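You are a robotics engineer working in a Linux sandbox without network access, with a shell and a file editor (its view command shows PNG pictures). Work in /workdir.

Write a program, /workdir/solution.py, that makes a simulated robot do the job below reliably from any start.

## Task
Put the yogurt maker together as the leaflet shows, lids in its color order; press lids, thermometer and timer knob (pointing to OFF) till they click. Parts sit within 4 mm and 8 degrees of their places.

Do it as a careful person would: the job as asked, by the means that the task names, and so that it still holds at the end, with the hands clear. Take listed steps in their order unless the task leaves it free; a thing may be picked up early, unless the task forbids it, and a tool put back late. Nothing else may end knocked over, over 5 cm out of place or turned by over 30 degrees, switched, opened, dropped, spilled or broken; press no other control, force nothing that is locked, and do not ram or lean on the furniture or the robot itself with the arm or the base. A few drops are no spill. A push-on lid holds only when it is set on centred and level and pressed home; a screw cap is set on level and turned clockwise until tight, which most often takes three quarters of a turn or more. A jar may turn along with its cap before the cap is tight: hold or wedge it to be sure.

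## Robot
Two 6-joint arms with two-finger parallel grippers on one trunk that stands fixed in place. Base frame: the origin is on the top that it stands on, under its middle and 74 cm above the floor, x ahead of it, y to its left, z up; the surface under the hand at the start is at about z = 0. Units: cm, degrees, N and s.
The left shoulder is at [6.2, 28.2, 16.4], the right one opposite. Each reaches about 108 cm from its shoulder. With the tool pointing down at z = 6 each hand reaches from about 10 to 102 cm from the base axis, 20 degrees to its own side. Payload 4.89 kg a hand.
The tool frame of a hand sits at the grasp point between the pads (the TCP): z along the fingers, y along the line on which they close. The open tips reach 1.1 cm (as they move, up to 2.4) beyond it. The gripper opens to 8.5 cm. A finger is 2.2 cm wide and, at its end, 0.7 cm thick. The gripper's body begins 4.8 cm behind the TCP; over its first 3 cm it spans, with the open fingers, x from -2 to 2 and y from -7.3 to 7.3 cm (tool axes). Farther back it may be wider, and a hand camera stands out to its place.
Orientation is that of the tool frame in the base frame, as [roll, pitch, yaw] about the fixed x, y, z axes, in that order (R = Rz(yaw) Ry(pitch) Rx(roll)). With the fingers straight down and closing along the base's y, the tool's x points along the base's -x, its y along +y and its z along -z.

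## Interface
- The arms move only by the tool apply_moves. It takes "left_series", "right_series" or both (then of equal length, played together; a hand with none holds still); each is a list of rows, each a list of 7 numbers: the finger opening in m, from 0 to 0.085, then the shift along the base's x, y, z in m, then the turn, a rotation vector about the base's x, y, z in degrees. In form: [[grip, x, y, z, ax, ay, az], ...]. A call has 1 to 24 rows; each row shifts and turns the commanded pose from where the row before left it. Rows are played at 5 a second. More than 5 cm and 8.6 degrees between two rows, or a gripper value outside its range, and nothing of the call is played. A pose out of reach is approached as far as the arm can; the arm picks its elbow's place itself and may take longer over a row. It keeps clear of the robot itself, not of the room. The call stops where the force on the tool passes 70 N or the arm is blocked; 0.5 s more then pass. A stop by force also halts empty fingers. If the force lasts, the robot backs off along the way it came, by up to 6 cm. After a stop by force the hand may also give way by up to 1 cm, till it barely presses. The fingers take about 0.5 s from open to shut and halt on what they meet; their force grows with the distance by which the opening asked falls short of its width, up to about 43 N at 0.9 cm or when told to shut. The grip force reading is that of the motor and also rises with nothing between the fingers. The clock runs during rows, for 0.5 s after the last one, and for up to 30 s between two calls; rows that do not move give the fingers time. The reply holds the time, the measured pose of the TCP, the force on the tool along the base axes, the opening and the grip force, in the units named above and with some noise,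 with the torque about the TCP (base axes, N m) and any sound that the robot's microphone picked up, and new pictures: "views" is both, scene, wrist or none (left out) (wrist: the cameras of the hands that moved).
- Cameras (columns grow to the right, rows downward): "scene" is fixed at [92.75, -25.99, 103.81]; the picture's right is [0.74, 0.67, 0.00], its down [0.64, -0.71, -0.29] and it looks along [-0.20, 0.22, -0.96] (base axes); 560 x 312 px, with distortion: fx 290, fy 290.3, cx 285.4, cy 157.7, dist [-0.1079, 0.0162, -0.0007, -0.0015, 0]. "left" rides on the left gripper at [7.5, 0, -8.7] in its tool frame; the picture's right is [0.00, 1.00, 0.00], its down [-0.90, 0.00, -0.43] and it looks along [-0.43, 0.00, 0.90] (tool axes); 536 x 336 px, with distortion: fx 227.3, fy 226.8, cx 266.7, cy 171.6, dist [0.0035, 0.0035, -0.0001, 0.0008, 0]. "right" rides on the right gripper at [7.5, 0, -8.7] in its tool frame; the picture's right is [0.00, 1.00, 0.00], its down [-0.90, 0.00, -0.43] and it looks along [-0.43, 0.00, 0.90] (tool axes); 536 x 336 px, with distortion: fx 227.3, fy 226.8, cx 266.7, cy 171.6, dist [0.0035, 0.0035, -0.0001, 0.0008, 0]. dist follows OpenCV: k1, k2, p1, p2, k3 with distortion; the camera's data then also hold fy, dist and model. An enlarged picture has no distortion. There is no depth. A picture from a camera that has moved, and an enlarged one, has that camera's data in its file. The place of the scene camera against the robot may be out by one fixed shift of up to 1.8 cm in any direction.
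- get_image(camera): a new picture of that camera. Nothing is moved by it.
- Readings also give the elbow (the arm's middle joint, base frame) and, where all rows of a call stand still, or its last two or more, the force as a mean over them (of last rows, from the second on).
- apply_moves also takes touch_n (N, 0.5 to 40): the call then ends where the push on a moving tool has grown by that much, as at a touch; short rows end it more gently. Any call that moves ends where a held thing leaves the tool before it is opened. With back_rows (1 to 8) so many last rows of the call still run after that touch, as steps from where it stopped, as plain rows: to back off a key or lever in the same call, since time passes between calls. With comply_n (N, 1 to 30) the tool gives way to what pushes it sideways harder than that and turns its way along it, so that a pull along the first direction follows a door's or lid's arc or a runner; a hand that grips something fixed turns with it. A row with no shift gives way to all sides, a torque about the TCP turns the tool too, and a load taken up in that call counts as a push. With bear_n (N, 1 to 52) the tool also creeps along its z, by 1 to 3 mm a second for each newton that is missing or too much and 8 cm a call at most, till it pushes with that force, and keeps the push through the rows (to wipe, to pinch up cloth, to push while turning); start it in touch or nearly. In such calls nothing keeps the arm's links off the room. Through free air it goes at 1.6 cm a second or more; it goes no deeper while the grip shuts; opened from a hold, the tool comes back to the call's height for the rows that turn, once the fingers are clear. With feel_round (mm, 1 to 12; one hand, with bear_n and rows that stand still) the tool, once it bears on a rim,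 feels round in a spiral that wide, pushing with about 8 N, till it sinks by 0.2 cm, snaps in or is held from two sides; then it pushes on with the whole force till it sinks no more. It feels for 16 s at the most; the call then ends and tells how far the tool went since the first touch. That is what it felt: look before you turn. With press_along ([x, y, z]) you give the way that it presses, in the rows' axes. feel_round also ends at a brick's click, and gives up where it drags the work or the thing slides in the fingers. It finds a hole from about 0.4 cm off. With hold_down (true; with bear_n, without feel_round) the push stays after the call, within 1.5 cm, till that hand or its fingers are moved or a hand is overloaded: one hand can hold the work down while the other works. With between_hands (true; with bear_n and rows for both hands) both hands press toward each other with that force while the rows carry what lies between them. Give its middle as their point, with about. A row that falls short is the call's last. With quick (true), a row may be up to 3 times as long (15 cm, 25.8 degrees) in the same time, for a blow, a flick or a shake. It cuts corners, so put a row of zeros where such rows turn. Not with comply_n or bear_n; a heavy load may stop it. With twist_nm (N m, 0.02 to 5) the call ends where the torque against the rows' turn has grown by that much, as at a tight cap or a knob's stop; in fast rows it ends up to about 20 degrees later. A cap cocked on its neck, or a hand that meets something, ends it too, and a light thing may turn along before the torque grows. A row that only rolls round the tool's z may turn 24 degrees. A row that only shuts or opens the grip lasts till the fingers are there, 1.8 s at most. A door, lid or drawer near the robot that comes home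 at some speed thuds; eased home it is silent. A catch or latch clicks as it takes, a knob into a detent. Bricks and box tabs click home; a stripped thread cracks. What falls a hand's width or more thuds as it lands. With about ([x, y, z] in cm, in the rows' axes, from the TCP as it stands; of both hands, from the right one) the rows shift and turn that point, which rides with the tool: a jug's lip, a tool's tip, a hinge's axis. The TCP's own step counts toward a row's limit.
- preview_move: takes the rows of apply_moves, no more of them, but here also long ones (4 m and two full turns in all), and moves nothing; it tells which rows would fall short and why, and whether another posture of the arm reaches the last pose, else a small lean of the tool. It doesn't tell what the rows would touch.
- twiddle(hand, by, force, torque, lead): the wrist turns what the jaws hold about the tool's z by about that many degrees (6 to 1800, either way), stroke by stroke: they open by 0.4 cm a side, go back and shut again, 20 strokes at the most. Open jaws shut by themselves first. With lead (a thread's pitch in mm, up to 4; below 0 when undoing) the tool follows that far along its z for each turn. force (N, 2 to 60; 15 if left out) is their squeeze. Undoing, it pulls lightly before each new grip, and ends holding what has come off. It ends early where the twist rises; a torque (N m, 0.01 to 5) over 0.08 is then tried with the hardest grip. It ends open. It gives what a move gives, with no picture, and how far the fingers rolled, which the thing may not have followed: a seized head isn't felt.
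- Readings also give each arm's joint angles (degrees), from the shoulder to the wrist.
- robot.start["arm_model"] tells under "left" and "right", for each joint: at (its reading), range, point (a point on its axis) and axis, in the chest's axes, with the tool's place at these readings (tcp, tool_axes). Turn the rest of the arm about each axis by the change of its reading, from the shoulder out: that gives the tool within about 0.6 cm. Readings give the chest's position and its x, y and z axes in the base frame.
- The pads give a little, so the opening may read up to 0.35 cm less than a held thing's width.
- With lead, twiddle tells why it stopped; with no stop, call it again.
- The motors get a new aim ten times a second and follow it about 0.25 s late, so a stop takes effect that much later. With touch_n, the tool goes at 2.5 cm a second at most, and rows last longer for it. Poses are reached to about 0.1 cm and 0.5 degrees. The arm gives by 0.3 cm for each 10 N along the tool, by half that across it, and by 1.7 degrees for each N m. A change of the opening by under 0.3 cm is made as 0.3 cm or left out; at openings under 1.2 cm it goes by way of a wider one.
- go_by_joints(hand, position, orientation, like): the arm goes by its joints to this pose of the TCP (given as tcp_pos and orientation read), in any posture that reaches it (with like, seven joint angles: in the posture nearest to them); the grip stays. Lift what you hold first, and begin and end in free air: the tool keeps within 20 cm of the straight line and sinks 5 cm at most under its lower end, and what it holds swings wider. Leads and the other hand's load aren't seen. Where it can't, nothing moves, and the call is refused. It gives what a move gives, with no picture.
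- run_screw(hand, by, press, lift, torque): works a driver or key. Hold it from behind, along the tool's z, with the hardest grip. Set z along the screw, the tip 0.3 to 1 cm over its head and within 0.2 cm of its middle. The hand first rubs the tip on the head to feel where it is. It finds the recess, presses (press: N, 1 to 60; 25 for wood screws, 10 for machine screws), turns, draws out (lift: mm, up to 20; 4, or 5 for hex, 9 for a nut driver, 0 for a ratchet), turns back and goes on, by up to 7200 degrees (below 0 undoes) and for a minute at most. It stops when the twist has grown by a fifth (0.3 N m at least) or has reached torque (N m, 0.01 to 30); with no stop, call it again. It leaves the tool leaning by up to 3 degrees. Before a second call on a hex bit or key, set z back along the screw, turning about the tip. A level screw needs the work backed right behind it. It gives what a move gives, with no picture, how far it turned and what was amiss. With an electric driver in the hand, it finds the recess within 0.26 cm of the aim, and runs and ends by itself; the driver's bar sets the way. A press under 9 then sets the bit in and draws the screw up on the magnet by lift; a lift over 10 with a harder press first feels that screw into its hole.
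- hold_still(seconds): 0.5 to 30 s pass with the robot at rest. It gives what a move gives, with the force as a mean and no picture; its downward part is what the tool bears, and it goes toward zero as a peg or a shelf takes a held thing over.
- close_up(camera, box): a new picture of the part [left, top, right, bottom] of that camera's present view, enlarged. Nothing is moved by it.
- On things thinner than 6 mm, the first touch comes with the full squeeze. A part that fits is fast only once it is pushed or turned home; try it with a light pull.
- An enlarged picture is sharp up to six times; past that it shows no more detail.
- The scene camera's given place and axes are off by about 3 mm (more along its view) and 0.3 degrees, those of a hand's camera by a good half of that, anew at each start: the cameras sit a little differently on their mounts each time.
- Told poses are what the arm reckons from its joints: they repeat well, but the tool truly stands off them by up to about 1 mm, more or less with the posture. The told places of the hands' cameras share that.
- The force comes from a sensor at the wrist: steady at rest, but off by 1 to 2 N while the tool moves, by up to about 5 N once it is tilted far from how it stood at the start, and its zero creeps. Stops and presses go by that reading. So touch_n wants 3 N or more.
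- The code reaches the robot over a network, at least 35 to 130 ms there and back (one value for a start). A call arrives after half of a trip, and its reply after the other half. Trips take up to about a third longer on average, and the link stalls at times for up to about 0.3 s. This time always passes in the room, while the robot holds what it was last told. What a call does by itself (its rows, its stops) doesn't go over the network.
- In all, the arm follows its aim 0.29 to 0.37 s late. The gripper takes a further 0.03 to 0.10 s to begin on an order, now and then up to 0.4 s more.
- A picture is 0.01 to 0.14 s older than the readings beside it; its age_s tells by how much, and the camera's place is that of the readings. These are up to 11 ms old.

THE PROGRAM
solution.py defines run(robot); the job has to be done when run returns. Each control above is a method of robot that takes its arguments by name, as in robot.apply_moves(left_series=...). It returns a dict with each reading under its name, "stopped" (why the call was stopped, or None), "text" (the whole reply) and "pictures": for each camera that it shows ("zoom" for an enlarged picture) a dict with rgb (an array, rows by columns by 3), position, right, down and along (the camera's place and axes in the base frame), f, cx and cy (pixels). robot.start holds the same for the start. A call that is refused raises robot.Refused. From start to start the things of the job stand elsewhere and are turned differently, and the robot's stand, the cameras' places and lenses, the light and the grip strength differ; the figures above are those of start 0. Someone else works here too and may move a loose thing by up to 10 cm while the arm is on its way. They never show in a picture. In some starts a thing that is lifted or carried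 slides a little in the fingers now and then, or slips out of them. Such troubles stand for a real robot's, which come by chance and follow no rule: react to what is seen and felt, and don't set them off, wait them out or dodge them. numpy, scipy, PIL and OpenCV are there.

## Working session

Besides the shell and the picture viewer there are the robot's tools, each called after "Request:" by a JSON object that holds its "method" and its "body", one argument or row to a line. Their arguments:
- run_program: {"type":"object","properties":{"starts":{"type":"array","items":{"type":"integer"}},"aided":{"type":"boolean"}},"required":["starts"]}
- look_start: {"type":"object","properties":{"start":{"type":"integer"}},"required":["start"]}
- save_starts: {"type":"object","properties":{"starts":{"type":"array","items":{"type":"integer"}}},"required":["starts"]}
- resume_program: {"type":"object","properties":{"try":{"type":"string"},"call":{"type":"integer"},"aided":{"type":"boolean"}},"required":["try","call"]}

Start 0 reads:
time_s: 0.0
left_tcp_pos: [63.21, 29.49, 26.72]
left_orientation: [180.0, 0.0, 180.0]
left_wrist_force: [0.1, -0.2, 0.2]
left_ft_torque: [0.03, 0.01, 0.0]
left_finger_gap: 8.52
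left_grip_force: 0.0
left_joint angles: [-0.9, 11.4, 0.0, 89.0, 100.5, 90.0, -0.9]
left_elbow: [14.5, 41.39, 58.1]
right_tcp_pos: [52.52, -19.59, 34.28]
right_orientation: [179.9, 0.1, -180.0]
right_wrist_force: [0.0, -0.1, 0.0]
right_ft_torque: [0.02, 0.0, 0.0]
right_finger_gap: 8.52
right_grip_force: 0.1
right_joint angles: [10.7, 0.9, 0.0, 89.8, 90.8, 89.9, 10.7]
right_elbow: [6.51, -41.18, 58.91]
chest position: [0.0, 0.0, 16.41]
chest axes: [[1.0, -0.0004, 0.0], [0.0004, 1.0, 0.0], [0.0, 0.0, 1.0]]
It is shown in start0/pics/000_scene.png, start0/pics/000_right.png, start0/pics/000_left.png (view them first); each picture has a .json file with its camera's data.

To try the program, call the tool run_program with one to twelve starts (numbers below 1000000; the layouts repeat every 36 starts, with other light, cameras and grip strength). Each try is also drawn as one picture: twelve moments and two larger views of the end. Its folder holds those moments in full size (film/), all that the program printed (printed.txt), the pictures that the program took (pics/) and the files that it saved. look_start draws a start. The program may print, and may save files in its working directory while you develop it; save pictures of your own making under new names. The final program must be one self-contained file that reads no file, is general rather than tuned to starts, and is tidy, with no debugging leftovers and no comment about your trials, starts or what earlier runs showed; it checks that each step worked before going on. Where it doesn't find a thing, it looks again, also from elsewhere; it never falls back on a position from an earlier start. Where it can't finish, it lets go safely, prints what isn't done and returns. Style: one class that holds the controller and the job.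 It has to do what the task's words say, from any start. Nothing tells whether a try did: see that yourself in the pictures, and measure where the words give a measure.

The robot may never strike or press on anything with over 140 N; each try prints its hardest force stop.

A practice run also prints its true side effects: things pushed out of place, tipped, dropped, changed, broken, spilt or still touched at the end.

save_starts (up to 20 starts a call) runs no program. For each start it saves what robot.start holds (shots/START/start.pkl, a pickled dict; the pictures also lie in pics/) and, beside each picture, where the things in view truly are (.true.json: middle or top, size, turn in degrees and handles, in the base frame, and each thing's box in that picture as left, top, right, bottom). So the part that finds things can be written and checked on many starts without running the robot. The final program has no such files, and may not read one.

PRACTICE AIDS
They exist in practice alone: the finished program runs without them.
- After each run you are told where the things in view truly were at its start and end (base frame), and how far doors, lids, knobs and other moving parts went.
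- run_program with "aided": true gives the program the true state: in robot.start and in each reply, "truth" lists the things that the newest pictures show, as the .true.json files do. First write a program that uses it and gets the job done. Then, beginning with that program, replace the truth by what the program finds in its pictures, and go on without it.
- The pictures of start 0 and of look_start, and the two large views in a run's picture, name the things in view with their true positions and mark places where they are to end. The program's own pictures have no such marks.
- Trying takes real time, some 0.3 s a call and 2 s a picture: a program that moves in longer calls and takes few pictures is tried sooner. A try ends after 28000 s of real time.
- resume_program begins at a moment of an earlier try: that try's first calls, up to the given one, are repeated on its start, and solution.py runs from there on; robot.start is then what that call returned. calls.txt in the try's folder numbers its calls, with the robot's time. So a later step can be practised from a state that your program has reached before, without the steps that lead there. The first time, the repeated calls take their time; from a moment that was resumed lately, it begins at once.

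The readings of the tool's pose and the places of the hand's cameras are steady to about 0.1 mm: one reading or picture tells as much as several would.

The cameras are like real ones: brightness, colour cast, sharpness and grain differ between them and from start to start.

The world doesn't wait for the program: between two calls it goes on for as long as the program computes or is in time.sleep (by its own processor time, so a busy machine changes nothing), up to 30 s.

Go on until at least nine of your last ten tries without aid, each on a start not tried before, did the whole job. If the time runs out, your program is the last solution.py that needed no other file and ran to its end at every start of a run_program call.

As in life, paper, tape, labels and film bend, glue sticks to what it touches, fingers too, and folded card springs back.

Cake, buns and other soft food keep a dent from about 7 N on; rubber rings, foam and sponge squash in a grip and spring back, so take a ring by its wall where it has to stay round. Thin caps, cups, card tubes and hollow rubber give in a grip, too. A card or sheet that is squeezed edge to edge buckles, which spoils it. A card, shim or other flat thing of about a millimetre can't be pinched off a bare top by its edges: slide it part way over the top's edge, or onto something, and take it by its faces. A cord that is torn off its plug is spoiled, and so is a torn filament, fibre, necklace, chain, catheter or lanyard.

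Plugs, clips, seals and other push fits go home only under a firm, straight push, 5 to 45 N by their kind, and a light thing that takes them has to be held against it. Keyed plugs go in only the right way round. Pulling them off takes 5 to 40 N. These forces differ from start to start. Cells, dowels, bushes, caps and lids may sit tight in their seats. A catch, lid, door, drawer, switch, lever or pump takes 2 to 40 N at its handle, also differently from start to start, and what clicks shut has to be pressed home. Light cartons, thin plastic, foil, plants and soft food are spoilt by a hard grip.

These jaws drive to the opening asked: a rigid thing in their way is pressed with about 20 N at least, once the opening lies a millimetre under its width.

```bash
cd /workdir; ls -laR . | head -50; cat start0/pics/*.json; nproc; python3 -V; pip list 2>/dev/null | head -50
```

```text
.:
total 16
drwxr-xr-x  4 agent agent 4096 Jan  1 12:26 .
drwxr-xr-x 22 root  root  4096 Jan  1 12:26 ..
drwxr-xr-x  2 agent agent 4096 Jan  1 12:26 pics
drwxr-xr-x  3 agent agent 4096 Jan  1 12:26 start0

./pics:
total 8
drwxr-xr-x 2 agent agent 4096 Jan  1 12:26 .
drwxr-xr-x 4 agent agent 4096 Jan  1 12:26 ..

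./start0:
total 12
drwxr-xr-x 3 agent agent 4096 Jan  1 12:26 .
drwxr-xr-x 4 agent agent 4096 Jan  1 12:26 ..
drwxr-xr-x 2 agent agent 4096 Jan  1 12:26 pics

./start0/pics:
total 888
drwxr-xr-x 2 agent agent   4096 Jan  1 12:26 .
drwxr-xr-x 3 agent agent   4096 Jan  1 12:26 ..
-rw-r--r-- 1 agent agent    270 Jan  1  1970 000_left.json
-rw-r--r-- 1 agent agent 283532 Jan  1  1970 000_left.png
-rw-r--r-- 1 agent agent    266 Jan  1  1970 000_right.json
-rw-r--r-- 1 agent agent 292838 Jan  1  1970 000_right.png
-rw-r--r-- 1 agent agent    274 Jan  1  1970 000_scene.json
-rw-r--r-- 1 agent agent 306273 Jan  1  1970 000_scene.png
{"position": [55.72, 29.47, 35.43], "right": [0.0003, 1.0, 0.0001], "down": [0.9025, -0.0004, 0.4305], "along": [0.4305, -0.0001, -0.9025], "f": 227.3, "cx": 266.7, "cy": 171.6, "fy": 226.8, "dist": [0.0035, 0.0035, -0.0001, 0.0008, 0], "model": "radial", "age_s": 0.05}{"position": [45.03, -19.68, 42.99], "right": [-0.0, 1.0, 0.0027], "down": [0.9019, -0.0011, 0.432], "along": [0.432, 0.0025, -0.9019], "f": 227.3, "cx": 266.7, "cy": 171.6, "fy": 226.8, "dist": [0.0035, 0.0035, -0.0001, 0.0008, 0], "model": "radial", "age_s": 0.04}{"position": [92.75, -25.99, 103.81], "right": [0.7405, 0.6721, 0.0], "down": [0.643, -0.7085, -0.2909], "along": [-0.1955, 0.2154, -0.9567], "f": 290.0, "cx": 285.4, "cy": 157.7, "fy": 290.3, "dist": [-0.1079, 0.0162, -0.0007, -0.0015, 0], "model": "radial", "age_s": 0.03}2
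Python 3.13.15
```

View /workdir/start0/pics/000_scene.png

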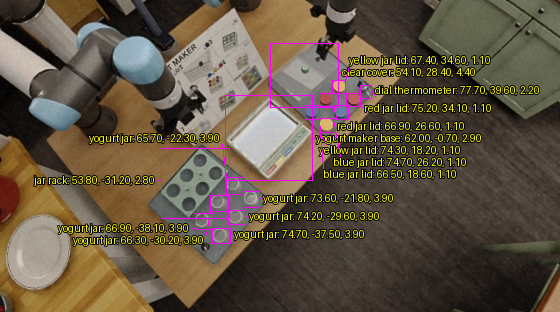

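View /workdir/start0/pics/000_right.png

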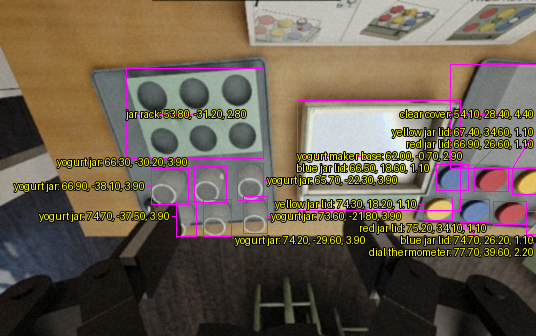

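View /workdir/start0/pics/000_left.png

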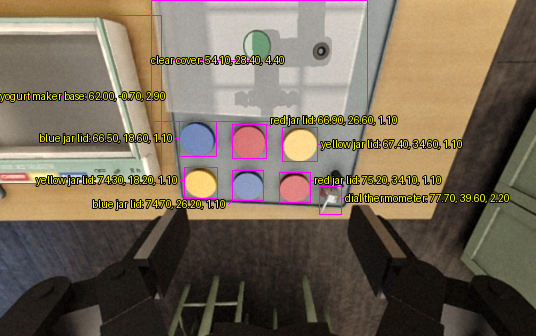

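Request:
{"method": "save_starts", "body": {
  "starts": [0,1,2,3,4,5,6,7,8,9,10,11,12,13,14,15,16,17,18,19]
}}

```text
shots/0: start.pkl, pics/000_scene.true.json, pics/000_right.true.json, pics/000_left.true.json
shots/1: start.pkl, pics/000_scene.true.json, pics/000_right.true.json, pics/000_left.true.json
shots/2: start.pkl, pics/000_scene.true.json, pics/000_right.true.json, pics/000_left.true.json
shots/3: start.pkl, pics/000_scene.true.json, pics/000_right.true.json, pics/000_left.true.json
shots/4: start.pkl, pics/000_scene.true.json, pics/000_right.true.json, pics/000_left.true.json
shots/5: start.pkl, pics/000_scene.true.json, pics/000_right.true.json, pics/000_left.true.json
shots/6: start.pkl, pics/000_scene.true.json, pics/000_right.true.json, pics/000_left.true.json
shots/7: start.pkl, pics/000_scene.true.json, pics/000_right.true.json, pics/000_left.true.json
shots/8: start.pkl, pics/000_scene.true.json, pics/000_right.true.json, pics/000_left.true.json
shots/9: start.pkl, pics/000_scene.true.json, pics/000_right.true.json, pics/000_left.true.json
shots/10: start.pkl, pics/000_scene.true.json, pics/000_right.true.json, pics/000_left.true.json
shots/11: start.pkl, pics/000_scene.true.json, pics/000_right.true.json, pics/000_left.true.json
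shots/12: start.pkl, pics/000_scene.true.json, pics/000_right.true.json, pics/000_left.true.json
shots/13: start.pkl, pics/000_scene.true.json, pics/000_right.true.json, pics/000_left.true.json
shots/14: start.pkl, pics/000_scene.true.json, pics/000_right.true.json, pics/000_left.true.json
shots/15: start.pkl, pics/000_scene.true.json, pics/000_right.true.json, pics/000_left.true.json
shots/16: start.pkl, pics/000_scene.true.json, pics/000_right.true.json, pics/000_left.true.json
shots/17: start.pkl, pics/000_scene.true.json, pics/000_right.true.json, pics/000_left.true.json
start 18: the simulator could not run this start; take another
shots/19: start.pkl, pics/000_scene.true.json, pics/000_right.true.json, pics/000_left.true.json
```

Request:
{"method": "look_start", "body": {
  "start": 1
}}

```text
time_s: 0.0
left_tcp_pos: [54.04, 14.92, 31.64]
left_orientation: [-180.0, 0.1, 179.9]
left_wrist_force: [-0.2, 0.0, -0.1]
left_ft_torque: [0.0, -0.01, 0.0]
left_finger_gap: 8.53
left_grip_force: 0.1
left_joint angles: [15.3, 5.9, 0.0, 88.3, 94.2, 90.0, 15.2]
left_elbow: [10.0, 40.19, 58.7]
right_tcp_pos: [63.7, -27.59, 25.94]
right_orientation: [-180.0, 0.0, 180.0]
right_wrist_force: [-0.1, 0.1, 0.0]
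right_ft_torque: [-0.01, -0.01, 0.0]
right_finger_gap: 8.53
right_grip_force: 0.0
right_joint angles: [1.0, 12.9, 0.0, 88.4, 101.3, 90.0, 1.0]
right_elbow: [15.51, -41.1, 57.8]
chest position: [-0.01, -0.02, 16.39]
chest axes: [[1.0, -0.0004, 0.0], [0.0004, 1.0, 0.0], [0.0, 0.0, 1.0]]
pictures: runs/002_start1/pics/000_scene.png, runs/002_start1/pics/000_right.png, runs/002_start1/pics/000_left.png
```

```bash
cd /workdir; ls shots/0 shots/0/pics; for c in scene right left; do python3 -c "
import json,sys
d=json.load(open('shots/0/pics/000_$c.true.json'))
print(type(d))
for t in (d if isinstance(d,list) else d.items()): print(t)
"; done; python3 -c "
import pickle
d=pickle.load(open('shots/0/start.pkl','rb'))
for k,v in d.items():
    if k!='pictures': print(k,v)
    else:
        for c,p in v.items(): print(c,{a:(b if a!='rgb' else b.shape) for a,b in p.items()})
"
```

```text
shots/0:
pics
start.pkl

shots/0/pics:
000_left.json
000_left.png
000_left.true.json
000_right.json
000_right.png
000_right.true.json
000_scene.json
000_scene.png
000_scene.true.json
<class 'dict'>
('time_s', 0.0)
('things', [{'name': 'yogurt maker base', 'centre': [62.0, -0.7, 2.9], 'size': [24.0, 21.3, 5.7], 'yaw': 91.0, 'tilt': 0, 'foot_top_z': [0.0, 5.7], 'box': [225, 95, 312, 180]}, {'name': 'jar rack', 'centre': [53.8, -31.2, 2.8], 'size': [21.2, 14.2, 4.6], 'yaw': 94.0, 'tilt': 0, 'foot_top_z': [0.5, 5.1], 'box': [161, 148, 229, 218]}, {'name': 'yogurt jar', 'centre': [74.7, -37.5, 3.9], 'size': [4.8, 4.8, 6.8], 'yaw': 94.0, 'tilt': 0, 'foot_top_z': [0.5, 7.3], 'box': [212, 228, 230, 243]}, {'name': 'yogurt jar', 'centre': [66.9, -38.1, 3.9], 'size': [4.8, 4.8, 6.8], 'yaw': 94.0, 'tilt': 0, 'foot_top_z': [0.5, 7.3], 'box': [195, 213, 213, 229]}, {'name': 'yogurt jar', 'centre': [74.2, -29.6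, 3.9], 'size': [4.8, 4.8, 6.8], 'yaw': 94.0, 'tilt': 0, 'foot_top_z': [0.5, 7.3], 'box': [228, 210, 245, 224]}, {'name': 'yogurt jar', 'centre': [66.3, -30.2, 3.9], 'size': [4.8, 4.8, 6.8], 'yaw': 94.0, 'tilt': 0, 'foot_top_z': [0.5, 7.3], 'box': [210, 195, 228, 211]}, {'name': 'yogurt jar', 'centre': [73.6, -21.8, 3.9], 'size': [4.8, 4.8, 6.8], 'yaw': 94.0, 'tilt': 0, 'foot_top_z': [0.5, 7.3], 'box': [243, 191, 259, 207]}, {'name': 'yogurt jar', 'centre': [65.7, -22.3, 3.9], 'size': [4.8, 4.8, 6.8], 'yaw': 94.0, 'tilt': 0, 'foot_top_z': [0.5, 7.3], 'box': [226, 177, 243, 194]}, {'name': 'clear cover', 'centre': [54.1, 28.4, 4.4], 'size': [22.8, 15.8, 7.7], 'yaw': 87.0, 'tilt': 0, 'foot_top_z': [0.5, 8.2], 'box': [270, 43, 338, 107]}, {'name': 'red jar lid', 'centre': [66.9, 26.6, 1.1], 'size': [5.3, 5.3, 1.2], 'yaw': 87.0, 'tilt': 0, 'foot_top_z': [0.5, 1.8], 'box': [319, 93, 333, 106]}, {'name': 'red jar lid', 'centre': [75.2, 34.1, 1.1], 'size': [5.3, 5.3, 1.2], 'yaw': 87.0, 'tilt': 0, 'foot_top_z': [0.5, 1.8], 'box': [346, 93, 360, 106]}, {'name': 'yellow jar lid', 'centre': [74.3, 18.2, 1.1], 'size': [5.3, 5.3, 1.2], 'yaw': 87.0, 'tilt': 0, 'foot_top_z': [0.5, 1.8], 'box': [319, 118, 333, 132]}, {'name': 'yellow jar lid', 'centre': [67.4, 34.6, 1.1], 'size': [5.3, 5.3, 1.2], 'yaw': 87.0, 'tilt': 0, 'foot_top_z': [0.5, 1.8], 'box': [332, 80, 345, 93]}, {'name': 'blue jar lid', 'centre': [74.7, 26.2, 1.1], 'size': [5.3, 5.3, 1.2], 'yaw': 87.0, 'tilt': 0, 'foot_top_z': [0.5, 1.8], 'box': [333, 105, 348, 119]}, {'name': 'blue jar lid', 'centre': [66.5, 18.6, 1.1], 'size': [5.3, 5.3, 1.2], 'yaw': 87.0, 'tilt': 0, 'foot_top_z': [0.5, 1.8], 'box': [305, 105, 319, 119]}, {'name': 'dial thermometer', 'centre': [77.7, 39.6, 2.2], 'size': [3.4, 3.4, 5.0], 'yaw': -92.0, 'tilt':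 90, 'foot_top_z': [0.5, 3.9], 'box': [360, 85, 371, 98]}])
<class 'dict'>
('time_s', 0.0)
('things', [{'name': 'yogurt maker base', 'centre': [62.0, -0.7, 2.9], 'size': [24.0, 21.3, 5.7], 'yaw': 91.0, 'tilt': 0, 'foot_top_z': [0.0, 5.7], 'box': [297, 100, 460, 210]}, {'name': 'jar rack', 'centre': [53.8, -31.2, 2.8], 'size': [21.2, 14.2, 4.6], 'yaw': 94.0, 'tilt': 0, 'foot_top_z': [0.5, 5.1], 'box': [126, 68, 263, 158]}, {'name': 'yogurt jar', 'centre': [74.7, -37.5, 3.9], 'size': [4.8, 4.8, 6.8], 'yaw': 94.0, 'tilt': 0, 'foot_top_z': [0.5, 7.3], 'box': [176, 201, 196, 236]}, {'name': 'yogurt jar', 'centre': [66.9, -38.1, 3.9], 'size': [4.8, 4.8, 6.8], 'yaw': 94.0, 'tilt': 0, 'foot_top_z': [0.5, 7.3], 'box': [151, 168, 188, 204]}, {'name': 'yogurt jar', 'centre': [74.2, -29.6, 3.9], 'size': [4.8, 4.8, 6.8], 'yaw': 94.0, 'tilt': 0, 'foot_top_z': [0.5, 7.3], 'box': [203, 199, 231, 236]}, {'name': 'yogurt jar', 'centre': [66.3, -30.2, 3.9], 'size': [4.8, 4.8, 6.8], 'yaw': 94.0, 'tilt': 0, 'foot_top_z': [0.5, 7.3], 'box': [194, 166, 226, 202]}, {'name': 'yogurt jar', 'centre': [73.6, -21.8, 3.9], 'size': [4.8, 4.8, 6.8], 'yaw': 94.0, 'tilt': 0, 'foot_top_z': [0.5, 7.3], 'box': [243, 196, 267, 233]}, {'name': 'yogurt jar', 'centre': [65.7, -22.3, 3.9], 'size': [4.8, 4.8, 6.8], 'yaw': 94.0, 'tilt': 0, 'foot_top_z': [0.5, 7.3], 'box': [237, 163, 263, 200]}, {'name': 'clear cover', 'centre': [54.1, 28.4, 4.4], 'size': [22.8, 15.8, 7.7], 'yaw': 87.0, 'tilt': 0, 'foot_top_z': [0.5, 8.2], 'box': [450, 64, 549, 168]}, {'name': 'red jar lid', 'centre': [66.9, 26.6, 1.1], 'size': [5.3, 5.3, 1.2], 'yaw': 87.0, 'tilt': 0, 'foot_top_z': [0.5, 1.8], 'box': [474, 167, 508, 191]}, {'name': 'red jar lid', 'centre': [75.2, 34.1, 1.1], 'size': [5.3, 5.3, 1.2], 'yaw': 87.0, 'tilt': 0, 'foot_top_z':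 [0.5, 1.8], 'box': [493, 201, 526, 224]}, {'name': 'yellow jar lid', 'centre': [74.3, 18.2, 1.1], 'size': [5.3, 5.3, 1.2], 'yaw': 87.0, 'tilt': 0, 'foot_top_z': [0.5, 1.8], 'box': [423, 197, 452, 220]}, {'name': 'yellow jar lid', 'centre': [67.4, 34.6, 1.1], 'size': [5.3, 5.3, 1.2], 'yaw': 87.0, 'tilt': 0, 'foot_top_z': [0.5, 1.8], 'box': [512, 168, 548, 194]}, {'name': 'blue jar lid', 'centre': [74.7, 26.2, 1.1], 'size': [5.3, 5.3, 1.2], 'yaw': 87.0, 'tilt': 0, 'foot_top_z': [0.5, 1.8], 'box': [459, 199, 489, 222]}, {'name': 'blue jar lid', 'centre': [66.5, 18.6, 1.1], 'size': [5.3, 5.3, 1.2], 'yaw': 87.0, 'tilt': 0, 'foot_top_z': [0.5, 1.8], 'box': [436, 164, 468, 190]}, {'name': 'dial thermometer', 'centre': [77.7, 39.6, 2.2], 'size': [3.4, 3.4, 5.0], 'yaw': -92.0, 'tilt': 90, 'foot_top_z': [0.5, 3.9], 'box': [526, 211, 548, 234]}])
<class 'dict'>
('time_s', 0.0)
('things', [{'name': 'yogurt maker base', 'centre': [62.0, -0.7, 2.9], 'size': [24.0, 21.3, 5.7], 'yaw': 91.0, 'tilt': 0, 'foot_top_z': [0.0, 5.7], 'box': [-14, 15, 161, 183]}, {'name': 'jar rack', 'centre': [53.8, -31.2, 2.8], 'size': [21.2, 14.2, 4.6], 'yaw': 94.0, 'tilt': 0, 'foot_top_z': [0.5, 5.1]}, {'name': 'yogurt jar', 'centre': [74.7, -37.5, 3.9], 'size': [4.8, 4.8, 6.8], 'yaw': 94.0, 'tilt': 0, 'foot_top_z': [0.5, 7.3]}, {'name': 'yogurt jar', 'centre': [66.9, -38.1, 3.9], 'size': [4.8, 4.8, 6.8], 'yaw': 94.0, 'tilt': 0, 'foot_top_z': [0.5, 7.3]}, {'name': 'yogurt jar', 'centre': [74.2, -29.6, 3.9], 'size': [4.8, 4.8, 6.8], 'yaw': 94.0, 'tilt': 0, 'foot_top_z': [0.5, 7.3]}, {'name': 'yogurt jar', 'centre': [66.3, -30.2, 3.9], 'size': [4.8, 4.8, 6.8], 'yaw': 94.0, 'tilt': 0, 'foot_top_z': [0.5, 7.3]}, {'name': 'yogurt jar', 'centre': [73.6, -21.8, 3.9], 'size': [4.8, 4.8, 6.8], 'yaw': 94.0, 'tilt':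 0, 'foot_top_z': [0.5, 7.3]}, {'name': 'yogurt jar', 'centre': [65.7, -22.3, 3.9], 'size': [4.8, 4.8, 6.8], 'yaw': 94.0, 'tilt': 0, 'foot_top_z': [0.5, 7.3]}, {'name': 'clear cover', 'centre': [54.1, 28.4, 4.4], 'size': [22.8, 15.8, 7.7], 'yaw': 87.0, 'tilt': 0, 'foot_top_z': [0.5, 8.2], 'box': [151, 0, 367, 121]}, {'name': 'red jar lid', 'centre': [66.9, 26.6, 1.1], 'size': [5.3, 5.3, 1.2], 'yaw': 87.0, 'tilt': 0, 'foot_top_z': [0.5, 1.8], 'box': [232, 124, 266, 158]}, {'name': 'red jar lid', 'centre': [75.2, 34.1, 1.1], 'size': [5.3, 5.3, 1.2], 'yaw': 87.0, 'tilt': 0, 'foot_top_z': [0.5, 1.8], 'box': [279, 172, 310, 202]}, {'name': 'yellow jar lid', 'centre': [74.3, 18.2, 1.1], 'size': [5.3, 5.3, 1.2], 'yaw': 87.0, 'tilt': 0, 'foot_top_z': [0.5, 1.8], 'box': [184, 167, 217, 198]}, {'name': 'yellow jar lid', 'centre': [67.4, 34.6, 1.1], 'size': [5.3, 5.3, 1.2], 'yaw': 87.0, 'tilt': 0, 'foot_top_z': [0.5, 1.8], 'box': [282, 127, 317, 161]}, {'name': 'blue jar lid', 'centre': [74.7, 26.2, 1.1], 'size': [5.3, 5.3, 1.2], 'yaw': 87.0, 'tilt': 0, 'foot_top_z': [0.5, 1.8], 'box': [232, 170, 263, 200]}, {'name': 'blue jar lid', 'centre': [66.5, 18.6, 1.1], 'size': [5.3, 5.3, 1.2], 'yaw': 87.0, 'tilt': 0, 'foot_top_z': [0.5, 1.8], 'box': [179, 121, 216, 156]}, {'name': 'dial thermometer', 'centre': [77.7, 39.6, 2.2], 'size': [3.4, 3.4, 5.0], 'yaw': -92.0, 'tilt': 90, 'foot_top_z': [0.5, 3.9], 'box': [319, 186, 341, 214]}])
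stopped None
text time_s: 0.0
left_tcp_pos: [63.21, 29.49, 26.72]
left_orientation: [180.0, 0.0, 180.0]
left_wrist_force: [0.1, -0.2, 0.2]
left_ft_torque: [0.03, 0.01, 0.0]
left_finger_gap: 8.52
left_grip_force: 0.0
left_joint angles: [-0.9, 11.4, 0.0, 89.0, 100.5, 90.0, -0.9]
left_elbow: [14.5, 41.39, 58.1]
right_tcp_pos: [52.52, -19.59, 34.28]
right_orientation: [179.9, 0.1, -180.0]
right_wrist_force: [0.0, -0.1, 0.0]
right_ft_torque: [0.02, 0.0, 0.0]
right_finger_gap: 8.52
right_grip_force: 0.1
right_joint angles: [10.7, 0.9, 0.0, 89.8, 90.8, 89.9, 10.7]
right_elbow: [6.51, -41.18, 58.91]
chest position: [0.0, 0.0, 16.41]
chest axes: [[1.0, -0.0004, 0.0], [0.0004, 1.0, 0.0], [0.0, 0.0, 1.0]]
time_s 0.0
left_tcp_pos [63.21, 29.49, 26.72]
left_orientation [180.0, 0.0, 180.0]
left_wrist_force [0.1, -0.2, 0.2]
left_ft_torque [0.03, 0.01, 0.0]
left_finger_gap 8.52
left_grip_force 0.0
left_joint angles [-0.9, 11.4, 0.0, 89.0, 100.5, 90.0, -0.9]
left_elbow [14.5, 41.39, 58.1]
right_tcp_pos [52.52, -19.59, 34.28]
right_orientation [179.9, 0.1, -180.0]
right_wrist_force [0.0, -0.1, 0.0]
right_ft_torque [0.02, 0.0, 0.0]
right_finger_gap 8.52
right_grip_force 0.1
right_joint angles [10.7, 0.9, 0.0, 89.8, 90.8, 89.9, 10.7]
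right_elbow [6.51, -41.18, 58.91]
chest position [0.0, 0.0, 16.41]
chest axes [[1.0, -0.0004, 0.0], [0.0004, 1.0, 0.0], [0.0, 0.0, 1.0]]
scene {'position': array([ 92.75, -25.99, 103.81]), 'right': array([0.7405, 0.6721, 0.    ]), 'down': array([ 0.643 , -0.7085, -0.2909]), 'along': array([-0.1955,  0.2154, -0.9567]), 'f': 290.0, 'cx': 285.4, 'cy': 157.7, 'fy': 290.3, 'dist': array([-0.1079,  0.0162, -0.0007, -0.0015,  0.    ]), 'model': 'radial', 'age_s': 0.03, 'rgb': (312, 560, 3)}
right {'position': array([ 45.03, -19.68,  42.99]), 'right': array([-0.    ,  1.    ,  0.0027]), 'down': array([ 0.9019, -0.0011,  0.432 ]), 'along': array([ 0.432 ,  0.0025, -0.9019]), 'f': 227.3, 'cx': 266.7, 'cy': 171.6, 'fy': 226.8, 'dist': array([ 0.0035,  0.0035, -0.0001,  0.0008,  0.    ]), 'model': 'radial', 'age_s': 0.04, 'rgb': (336, 536, 3)}
left {'position': array([55.72, 29.47, 35.43]), 'right': array([3.e-04, 1.e+00, 1.e-04]), 'down': array([ 9.025e-01, -4.000e-04,  4.305e-01]), 'along': array([ 4.305e-01, -1.000e-04, -9.025e-01]), 'f': 227.3, 'cx': 266.7, 'cy': 171.6, 'fy': 226.8, 'dist': array([ 0.0035,  0.0035, -0.0001,  0.0008,  0.    ]), 'model': 'radial', 'age_s': 0.05, 'rgb': (336, 536, 3)}
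arm_model {'left': {'at': [-0.92, 11.44, 0.01, 89.02, 100.47, 89.96, -0.93], 'range': [[-170.0, 170.0], [-95.0, 112.0], [0.0, 0.0], [2.0, 164.0], [-66.0, 273.0], [-170.0, 170.0], [-175.0, 175.0]], 'point': [[6.0, 42.0, 0.0], [6.22, 28.2, 0.0], [6.22, 28.2, 0.0], [14.44, 41.44, 41.66], [52.99, 42.06, 34.54], [53.19, 29.36, 34.54], [63.19, 29.51, 24.54]], 'axis': [[0.0, 0.0, -1.0], [-0.0161, 0.9999, 0.0], [0.0, 0.0, 0.0], [-0.0161, 0.9999, 0.0], [0.0161, -0.9999, 0.0], [0.9999, 0.0161, 0.0001], [-0.0001, 0.0007, 1.0]], 'slides': [False, False, False, False, False, False, False], 'tcp': [63.19, 29.5, 10.34], 'tool_axes': [[-1.0, 0.0002, -0.0001], [0.0002, 1.0, -0.0007], [0.0001, -0.0007, -1.0]]}, 'right': {'at': [10.68, 0.86, 0.0, 89.78, 90.76, 89.92, 10.69], 'range': [[-170.0, 170.0], [-95.0, 112.0], [0.0, 0.0], [2.0, 164.0], [-66.0, 273.0], [-170.0, 170.0], [-175.0, 175.0]], 'point': [[6.0, -42.0, 0.0], [3.44, -28.44, 0.0], [3.44, -28.44, 0.0], [6.49, -41.19, 42.5], [45.01, -33.93, 42.07], [42.66, -21.45, 42.07], [52.51, -19.58, 32.09]], 'axis': [[0.0, 0.0, 1.0], [-0.1852, 0.9827, 0.0], [0.0, 0.0, 0.0], [-0.1852, 0.9827, 0.0], [0.1852, -0.9827, 0.0], [-0.9827, -0.1852, -0.0022], [0.0019, 0.0018, -1.0]], 'slides': [False, False, False, False, False, False, False], 'tcp': [52.53, -19.56, 17.88], 'tool_axes': [[-1.0, 0.0002, -0.0019], [0.0002, 1.0, 0.0018], [0.0019, 0.0018, -1.0]]}}
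```

View /workdir/runs/002_start1/pics/000_scene.png

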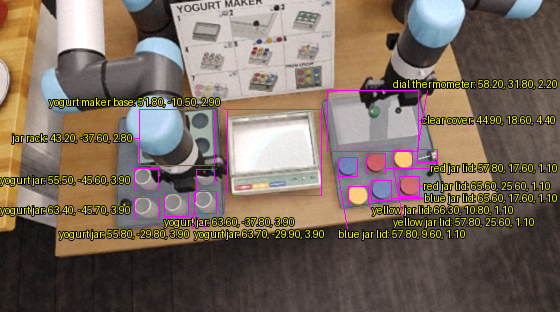

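```bash
cd /workdir; mkdir -p tools v; cat > tools/mont.py <<'E'
import sys, cv2, numpy as np
def mont(files,out,cols=3,scale=1.0,label=True):
    ims=[]
    for f in files:
        im=cv2.imread(f) if isinstance(f,str) else f
        im=cv2.resize(im,None,fx=scale,fy=scale,interpolation=cv2.INTER_CUBIC) if scale!=1 else im.copy()
        if label and isinstance(f,str):
            t='/'.join(f.split('/')[-3:]).replace('/pics','')
            cv2.putText(im,t,(3,12),0,0.4,(0,0,0),3);cv2.putText(im,t,(3,12),0,0.4,(0,255,255),1)
        ims.append(im)
    h=max(i.shape[0] for i in ims);w=max(i.shape[1] for i in ims)
    rows=(len(ims)+cols-1)//cols
    M=np.zeros((rows*h,cols*w,3),np.uint8)
    for k,i in enumerate(ims):
        M[(k//cols)*h:(k//cols)*h+i.shape[0],(k%cols)*w:(k%cols)*w+i.shape[1]]=i
    cv2.imwrite(out,M)
if __name__=='__main__':
    mont(sys.argv[4:],sys.argv[1],int(sys.argv[2]),float(sys.argv[3]))
E
python3 tools/mont.py v/a.png 3 1 $(for i in 0 1 2 3 4 5 6 7 8 9 10 11; do echo shots/$i/pics/000_scene.png; done)
cat > tools/summ.py <<'E'
import json,glob,sys,pickle
for s in sorted(int(p.split('/')[1]) for p in glob.glob('shots/*/start.pkl')):
    th={}
    for c in ['scene','left','right']:
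        for t in json.load(open(f'shots/{s}/pics/000_{c}.true.json'))['things']:
            th[(t['name'],tuple(t['centre']))]=t
    d=pickle.load(open(f'shots/{s}/start.pkl','rb'))
    o=[]
    for (n,c),t in th.items():
        if 'lid' in n or n=='yogurt jar': continue
        o.append(f"{n.split()[-1]} {c} {t['size']} y{t['yaw']} t{t['tilt']}")
    lids=[t for (n,c),t in th.items() if 'lid' in n]; jars=[t for (n,c),t in th.items() if n=='yogurt jar']
    print(s,' | '.join(o), '|',len(jars),jars[0]['size'],jars[0]['foot_top_z'],len(lids),lids[0]['size'],''.join(l['name'][0] for l in lids), 'cam',d['pictures']['scene']['position'])
E
python3 tools/summ.py
```

```text
0 base (62.0, -0.7, 2.9) [24.0, 21.3, 5.7] y91.0 t0 | rack (53.8, -31.2, 2.8) [21.2, 14.2, 4.6] y94.0 t0 | cover (54.1, 28.4, 4.4) [22.8, 15.8, 7.7] y87.0 t0 | thermometer (77.7, 39.6, 2.2) [3.4, 3.4, 5.0] y-92.0 t90 | 6 [4.8, 4.8, 6.8] [0.5, 7.3] 6 [5.3, 5.3, 1.2] rryybb cam [ 92.75 -25.99 103.81]
1 base (51.8, -10.5, 2.9) [24.0, 21.3, 5.7] y89.0 t0 | rack (43.2, -37.6, 2.8) [21.2, 14.2, 4.6] y89.0 t0 | cover (44.9, 18.6, 4.4) [22.8, 15.8, 7.7] y90.0 t0 | thermometer (58.2, 31.8, 2.2) [3.4, 3.4, 5.0] y-139.0 t90 | 6 [4.8, 4.8, 6.8] [0.5, 7.3] 6 [5.3, 5.3, 1.2] rryybb cam [ 88.7  -12.6  104.35]
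2 base (57.5, -5.7, 2.9) [24.0, 21.3, 5.7] y86.0 t0 | rack (49.5, -33.6, 2.8) [21.2, 14.2, 4.6] y85.0 t0 | cover (49.9, 22.7, 4.4) [22.8, 15.8, 7.7] y91.0 t0 | thermometer (68.5, 36.4, 2.2) [3.4, 3.4, 5.0] y107.0 t90 | 6 [4.8, 4.8, 6.8] [0.5, 7.3] 6 [5.3, 5.3, 1.2] rryybb cam [ 87.71 -12.38 107.16]
3 base (49.6, -7.0, 2.9) [24.0, 21.3, 5.7] y90.0 t0 | rack (39.6, -34.7, 2.8) [21.2, 14.2, 4.6] y93.0 t0 | cover (39.0, 21.9, 4.4) [22.8, 15.8, 7.7] y91.0 t0 | thermometer (56.9, 35.9, 3.4) [3.4, 3.4, 5.0] y91.0 t0 | 6 [4.8, 4.8, 6.8] [0.5, 7.3] 6 [5.3, 5.3, 1.2] rryybb cam [ 87.07   3.33 102.01]
4 base (50.7, -11.2, 2.9) [24.0, 21.3, 5.7] y81.0 t0 | rack (44.3, -38.5, 2.8) [21.2, 14.2, 4.6] y90.0 t0 | cover (44.3, 17.0, 4.4) [22.8, 15.8, 7.7] y90.0 t0 | thermometer (62.3, 30.8, 3.4) [3.4, 3.4, 5.0] y90.0 t0 | 6 [4.8, 4.8, 6.8] [0.5, 7.3] 6 [5.3, 5.3, 1.2] rryybb cam [ 98.14  11.17 135.36]
5 base (58.5, 4.9, 2.9) [24.0, 21.3, 5.7] y93.0 t0 | rack (49.2, -26.9, 2.8) [21.2, 14.2, 4.6] y96.0 t0 | cover (49.3, 32.0, 4.4) [22.8, 15.8, 7.7] y90.0 t0 | thermometer (67.3, 45.8, 3.4) [3.4, 3.4, 5.0] y90.0 t0 | 6 [4.8, 4.8, 6.8] [0.5, 7.3] 6 [5.3, 5.3, 1.2] rryybb cam [ 94.85  19.5  140.87]
6 base (49.7, -6.8, 2.9) [24.0, 21.3, 5.7] y92.0 t0 | rack (42.4, -35.7, 2.8) [21.2, 14.2, 4.6] y-95.0 t0 | cover (44.3, 22.0, 4.4) [22.8, 15.8, 7.7] y90.0 t0 | thermometer (62.3, 35.8, 3.4) [3.4, 3.4, 5.0] y90.0 t0 | 6 [4.8, 4.8, 6.8] [0.5, 7.3] 6 [5.3, 5.3, 1.2] rryybb cam [ 87.21   3.8  105.91]
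7 base (50.4, -6.1, 2.9) [24.0, 21.3, 5.7] y90.0 t0 | rack (39.6, -35.0, 2.8) [21.2, 14.2, 4.6] y87.0 t0 | cover (39.3, 22.0, 4.4) [22.8, 15.8, 7.7] y90.0 t0 | thermometer (57.3, 35.8, 3.4) [3.4, 3.4, 5.0] y90.0 t0 | 6 [4.8, 4.8, 6.8] [0.5, 7.3] 6 [5.3, 5.3, 1.2] rryybb cam [ 83.93 -22.93 103.41]
8 base (49.4, -1.3, 2.9) [24.0, 21.3, 5.7] y95.0 t0 | rack (38.8, -29.6, 2.8) [21.2, 14.2, 4.6] y90.0 t0 | cover (39.3, 27.0, 4.4) [22.8, 15.8, 7.7] y90.0 t0 | thermometer (57.3, 40.8, 3.4) [3.4, 3.4, 5.0] y90.0 t0 | 6 [4.8, 4.8, 6.8] [0.5, 7.3] 6 [5.3, 5.3, 1.2] rryybb cam [ 84.15 -12.15 140.29]
9 base (57.3, 3.6, 2.9) [24.0, 21.3, 5.7] y84.0 t0 | rack (44.3, -23.5, 2.8) [21.2, 14.2, 4.6] y90.0 t0 | cover (44.3, 32.0, 4.4) [22.8, 15.8, 7.7] y90.0 t0 | thermometer (64.7, 46.2, 2.2) [3.4, 3.4, 5.0] y-157.0 t90 | 6 [4.8, 4.8, 6.8] [0.5, 7.3] 6 [5.3, 5.3, 1.2] rryybb cam [ 80.13  25.07 105.29]
10 base (60.9, 3.2, 2.9) [24.0, 21.3, 5.7] y87.0 t0 | rack (53.9, -23.4, 2.8) [21.2, 14.2, 4.6] y90.0 t0 | cover (54.3, 32.0, 4.4) [22.8, 15.8, 7.7] y90.0 t0 | thermometer (72.3, 45.8, 3.4) [3.4, 3.4, 5.0] y90.0 t0 | 6 [4.8, 4.8, 6.8] [0.5, 7.3] 6 [5.3, 5.3, 1.2] rryybb cam [ 93.64  -3.7  104.89]
11 base (57.1, -6.6, 2.9) [24.0, 21.3, 5.7] y88.0 t0 | rack (49.0, -33.4, 2.8) [21.2, 14.2, 4.6] y90.0 t0 | cover (49.3, 22.0, 4.4) [22.8, 15.8, 7.7] y90.0 t0 | thermometer (62.2, 34.5, 2.2) [3.4, 3.4, 5.0] y-87.0 t90 | 6 [4.8, 4.8, 6.8] [0.5, 7.3] 6 [5.3, 5.3, 1.2] rryybb cam [110.54   0.41 134.03]
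12 base (65.9, -11.9, 2.9) [24.0, 21.3, 5.7] y93.0 t0 | rack (53.9, -40.7, 2.8) [21.2, 14.2, 4.6] y93.0 t0 | cover (54.3, 17.8, 4.4) [22.8, 15.8, 7.7] y88.0 t0 | thermometer (74.9, 30.9, 2.2) [3.4, 3.4, 5.0] y154.0 t90 | 6 [4.8, 4.8, 6.8] [0.5, 7.3] 6 [5.3, 5.3, 1.2] rryybb cam [ 89.84 -11.47 113.19]
13 base (59.0, -11.0, 2.9) [24.0, 21.3, 5.7] y90.0 t0 | rack (49.3, -39.7, 2.8) [21.2, 14.2, 4.6] y92.0 t0 | cover (49.6, 17.0, 4.4) [22.8, 15.8, 7.7] y91.0 t0 | thermometer (67.5, 30.9, 3.4) [3.4, 3.4, 5.0] y91.0 t0 | 6 [4.8, 4.8, 6.8] [0.5, 7.3] 6 [5.3, 5.3, 1.2] rryybb cam [129.27 -87.86  93.1 ]
14 base (60.5, 4.4, 2.9) [24.0, 21.3, 5.7] y87.0 t0 | rack (48.6, -23.2, 2.8) [21.2, 14.2, 4.6] y90.0 t0 | cover (49.1, 32.9, 4.4) [22.8, 15.8, 7.7] y93.0 t0 | thermometer (63.3, 47.3, 2.2) [3.4, 3.4, 5.0] y-143.0 t90 | 6 [4.8, 4.8, 6.8] [0.5, 7.3] 6 [5.3, 5.3, 1.2] rryybb cam [ 85.46  22.16 105.64]
15 base (48.0, 3.5, 2.9) [24.0, 21.3, 5.7] y-87.0 t0 | rack (39.7, -27.4, 2.8) [21.2, 14.2, 4.6] y96.0 t0 | cover (39.3, 32.0, 4.4) [22.8, 15.8, 7.7] y90.0 t0 | thermometer (57.3, 45.8, 3.4) [3.4, 3.4, 5.0] y90.0 t0 | 6 [4.8, 4.8, 6.8] [0.5, 7.3] 6 [5.3, 5.3, 1.2] rryybb cam [ 71.49  14.52 108.45]
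16 base (48.6, -0.1, 2.9) [24.0, 21.3, 5.7] y93.0 t0 | rack (39.7, -29.8, 2.8) [21.2, 14.2, 4.6] y92.0 t0 | cover (39.3, 27.0, 4.4) [22.8, 15.8, 7.7] y90.0 t0 | thermometer (57.3, 40.8, 3.4) [3.4, 3.4, 5.0] y90.0 t0 | 6 [4.8, 4.8, 6.8] [0.5, 7.3] 6 [5.3, 5.3, 1.2] rryybb cam [ 77.84   0.64 106.02]
17 base (52.0, 8.9, 2.9) [24.0, 21.3, 5.7] y-4.0 t0 | rack (39.5, -20.3, 2.8) [21.2, 14.2, 4.6] y97.0 t0 | cover (39.3, 37.0, 4.4) [22.8, 15.8, 7.7] y90.0 t0 | thermometer (57.3, 50.8, 3.4) [3.4, 3.4, 5.0] y90.0 t0 | 6 [4.8, 4.8, 6.8] [0.5, 7.3] 6 [5.3, 5.3, 1.2] rryybb cam [ 88.08   6.61 103.71]
19 base (54.0, 4.0, 2.9) [24.0, 21.3, 5.7] y90.0 t0 | rack (43.7, -23.9, 2.8) [21.2, 14.2, 4.6] y91.0 t0 | cover (44.3, 32.0, 4.4) [22.8, 15.8, 7.7] y90.0 t0 | thermometer (67.9, 45.0, 2.2) [3.4, 3.4, 5.0] y-74.0 t90 | 6 [4.8, 4.8, 6.8] [0.5, 7.3] 6 [5.3, 5.3, 1.2] rryybb cam [ 87.61  22.15 102.79]
```

View /workdir/v/a.png

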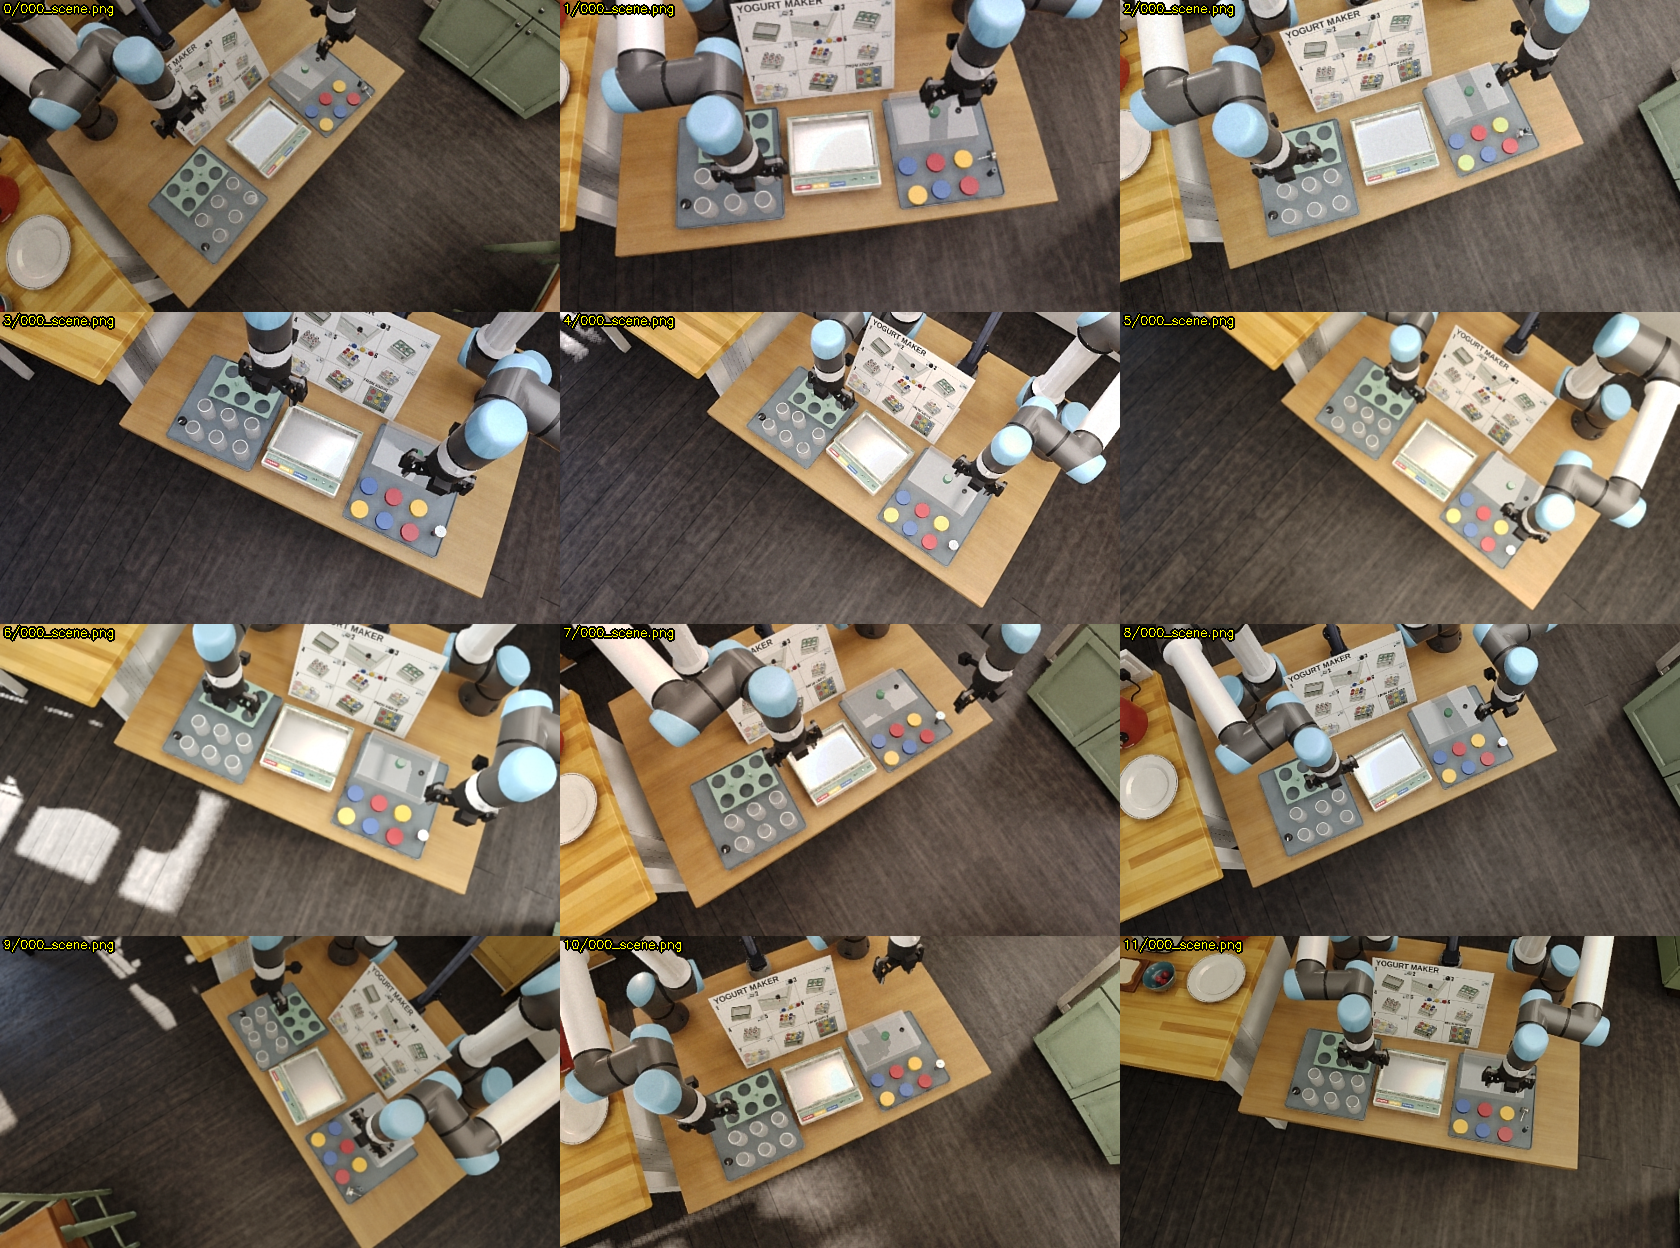

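Request:
{"method": "save_starts", "body": {
  "starts": [20,21,22,23,24,25,26,27,28,29,30,31,32,33,34,35,54,36,37,53]
}}

```text
shots/20: start.pkl, pics/000_scene.true.json, pics/000_right.true.json, pics/000_left.true.json
shots/21: start.pkl, pics/000_scene.true.json, pics/000_right.true.json, pics/000_left.true.json
shots/22: start.pkl, pics/000_scene.true.json, pics/000_right.true.json, pics/000_left.true.json
shots/23: start.pkl, pics/000_scene.true.json, pics/000_right.true.json, pics/000_left.true.json
shots/24: start.pkl, pics/000_scene.true.json, pics/000_right.true.json, pics/000_left.true.json
shots/25: start.pkl, pics/000_scene.true.json, pics/000_right.true.json, pics/000_left.true.json
shots/26: start.pkl, pics/000_scene.true.json, pics/000_right.true.json, pics/000_left.true.json
shots/27: start.pkl, pics/000_scene.true.json, pics/000_right.true.json, pics/000_left.true.json
shots/28: start.pkl, pics/000_scene.true.json, pics/000_right.true.json, pics/000_left.true.json
shots/29: start.pkl, pics/000_scene.true.json, pics/000_right.true.json, pics/000_left.true.json
shots/30: start.pkl, pics/000_scene.true.json, pics/000_right.true.json, pics/000_left.true.json
shots/31: start.pkl, pics/000_scene.true.json, pics/000_right.true.json, pics/000_left.true.json
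shots/32: start.pkl, pics/000_scene.true.json, pics/000_right.true.json, pics/000_left.true.json
shots/33: start.pkl, pics/000_scene.true.json, pics/000_right.true.json, pics/000_left.true.json
shots/34: start.pkl, pics/000_scene.true.json, pics/000_right.true.json, pics/000_left.true.json
shots/35: start.pkl, pics/000_scene.true.json, pics/000_right.true.json, pics/000_left.true.json
shots/54: start.pkl, pics/000_scene.true.json, pics/000_right.true.json, pics/000_left.true.json
shots/36: start.pkl, pics/000_scene.true.json, pics/000_right.true.json, pics/000_left.true.json
shots/37: start.pkl, pics/000_scene.true.json, pics/000_right.true.json, pics/000_left.true.json
shots/53: start.pkl, pics/000_scene.true.json, pics/000_right.true.json, pics/000_left.true.json
```

```bash
cd /workdir; cat > solution.py <<'E'
import numpy as np, cv2
def run(robot):
    print(robot.start.get('truth'))
    print([m for m in dir(robot) if not m.startswith('_')])
    r=robot.close_up(camera='scene',box=[160,0,345,110])
    print(r['text'])
    print({k:(v if k!='rgb' else v.shape) for k,v in r['pictures']['zoom'].items()})
    for b in ([175,10,265,60],[245,0,335,50],[175,55,265,105],[245,45,335,95],[220,100,330,200],[110,170,170,225],[385,135,445,185]):
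        r=robot.close_up(camera='scene',box=b)
        print({k:(v if k!='rgb' else v.shape) for k,v in r['pictures']['zoom'].items()})
E
```

```text
(no output)
```

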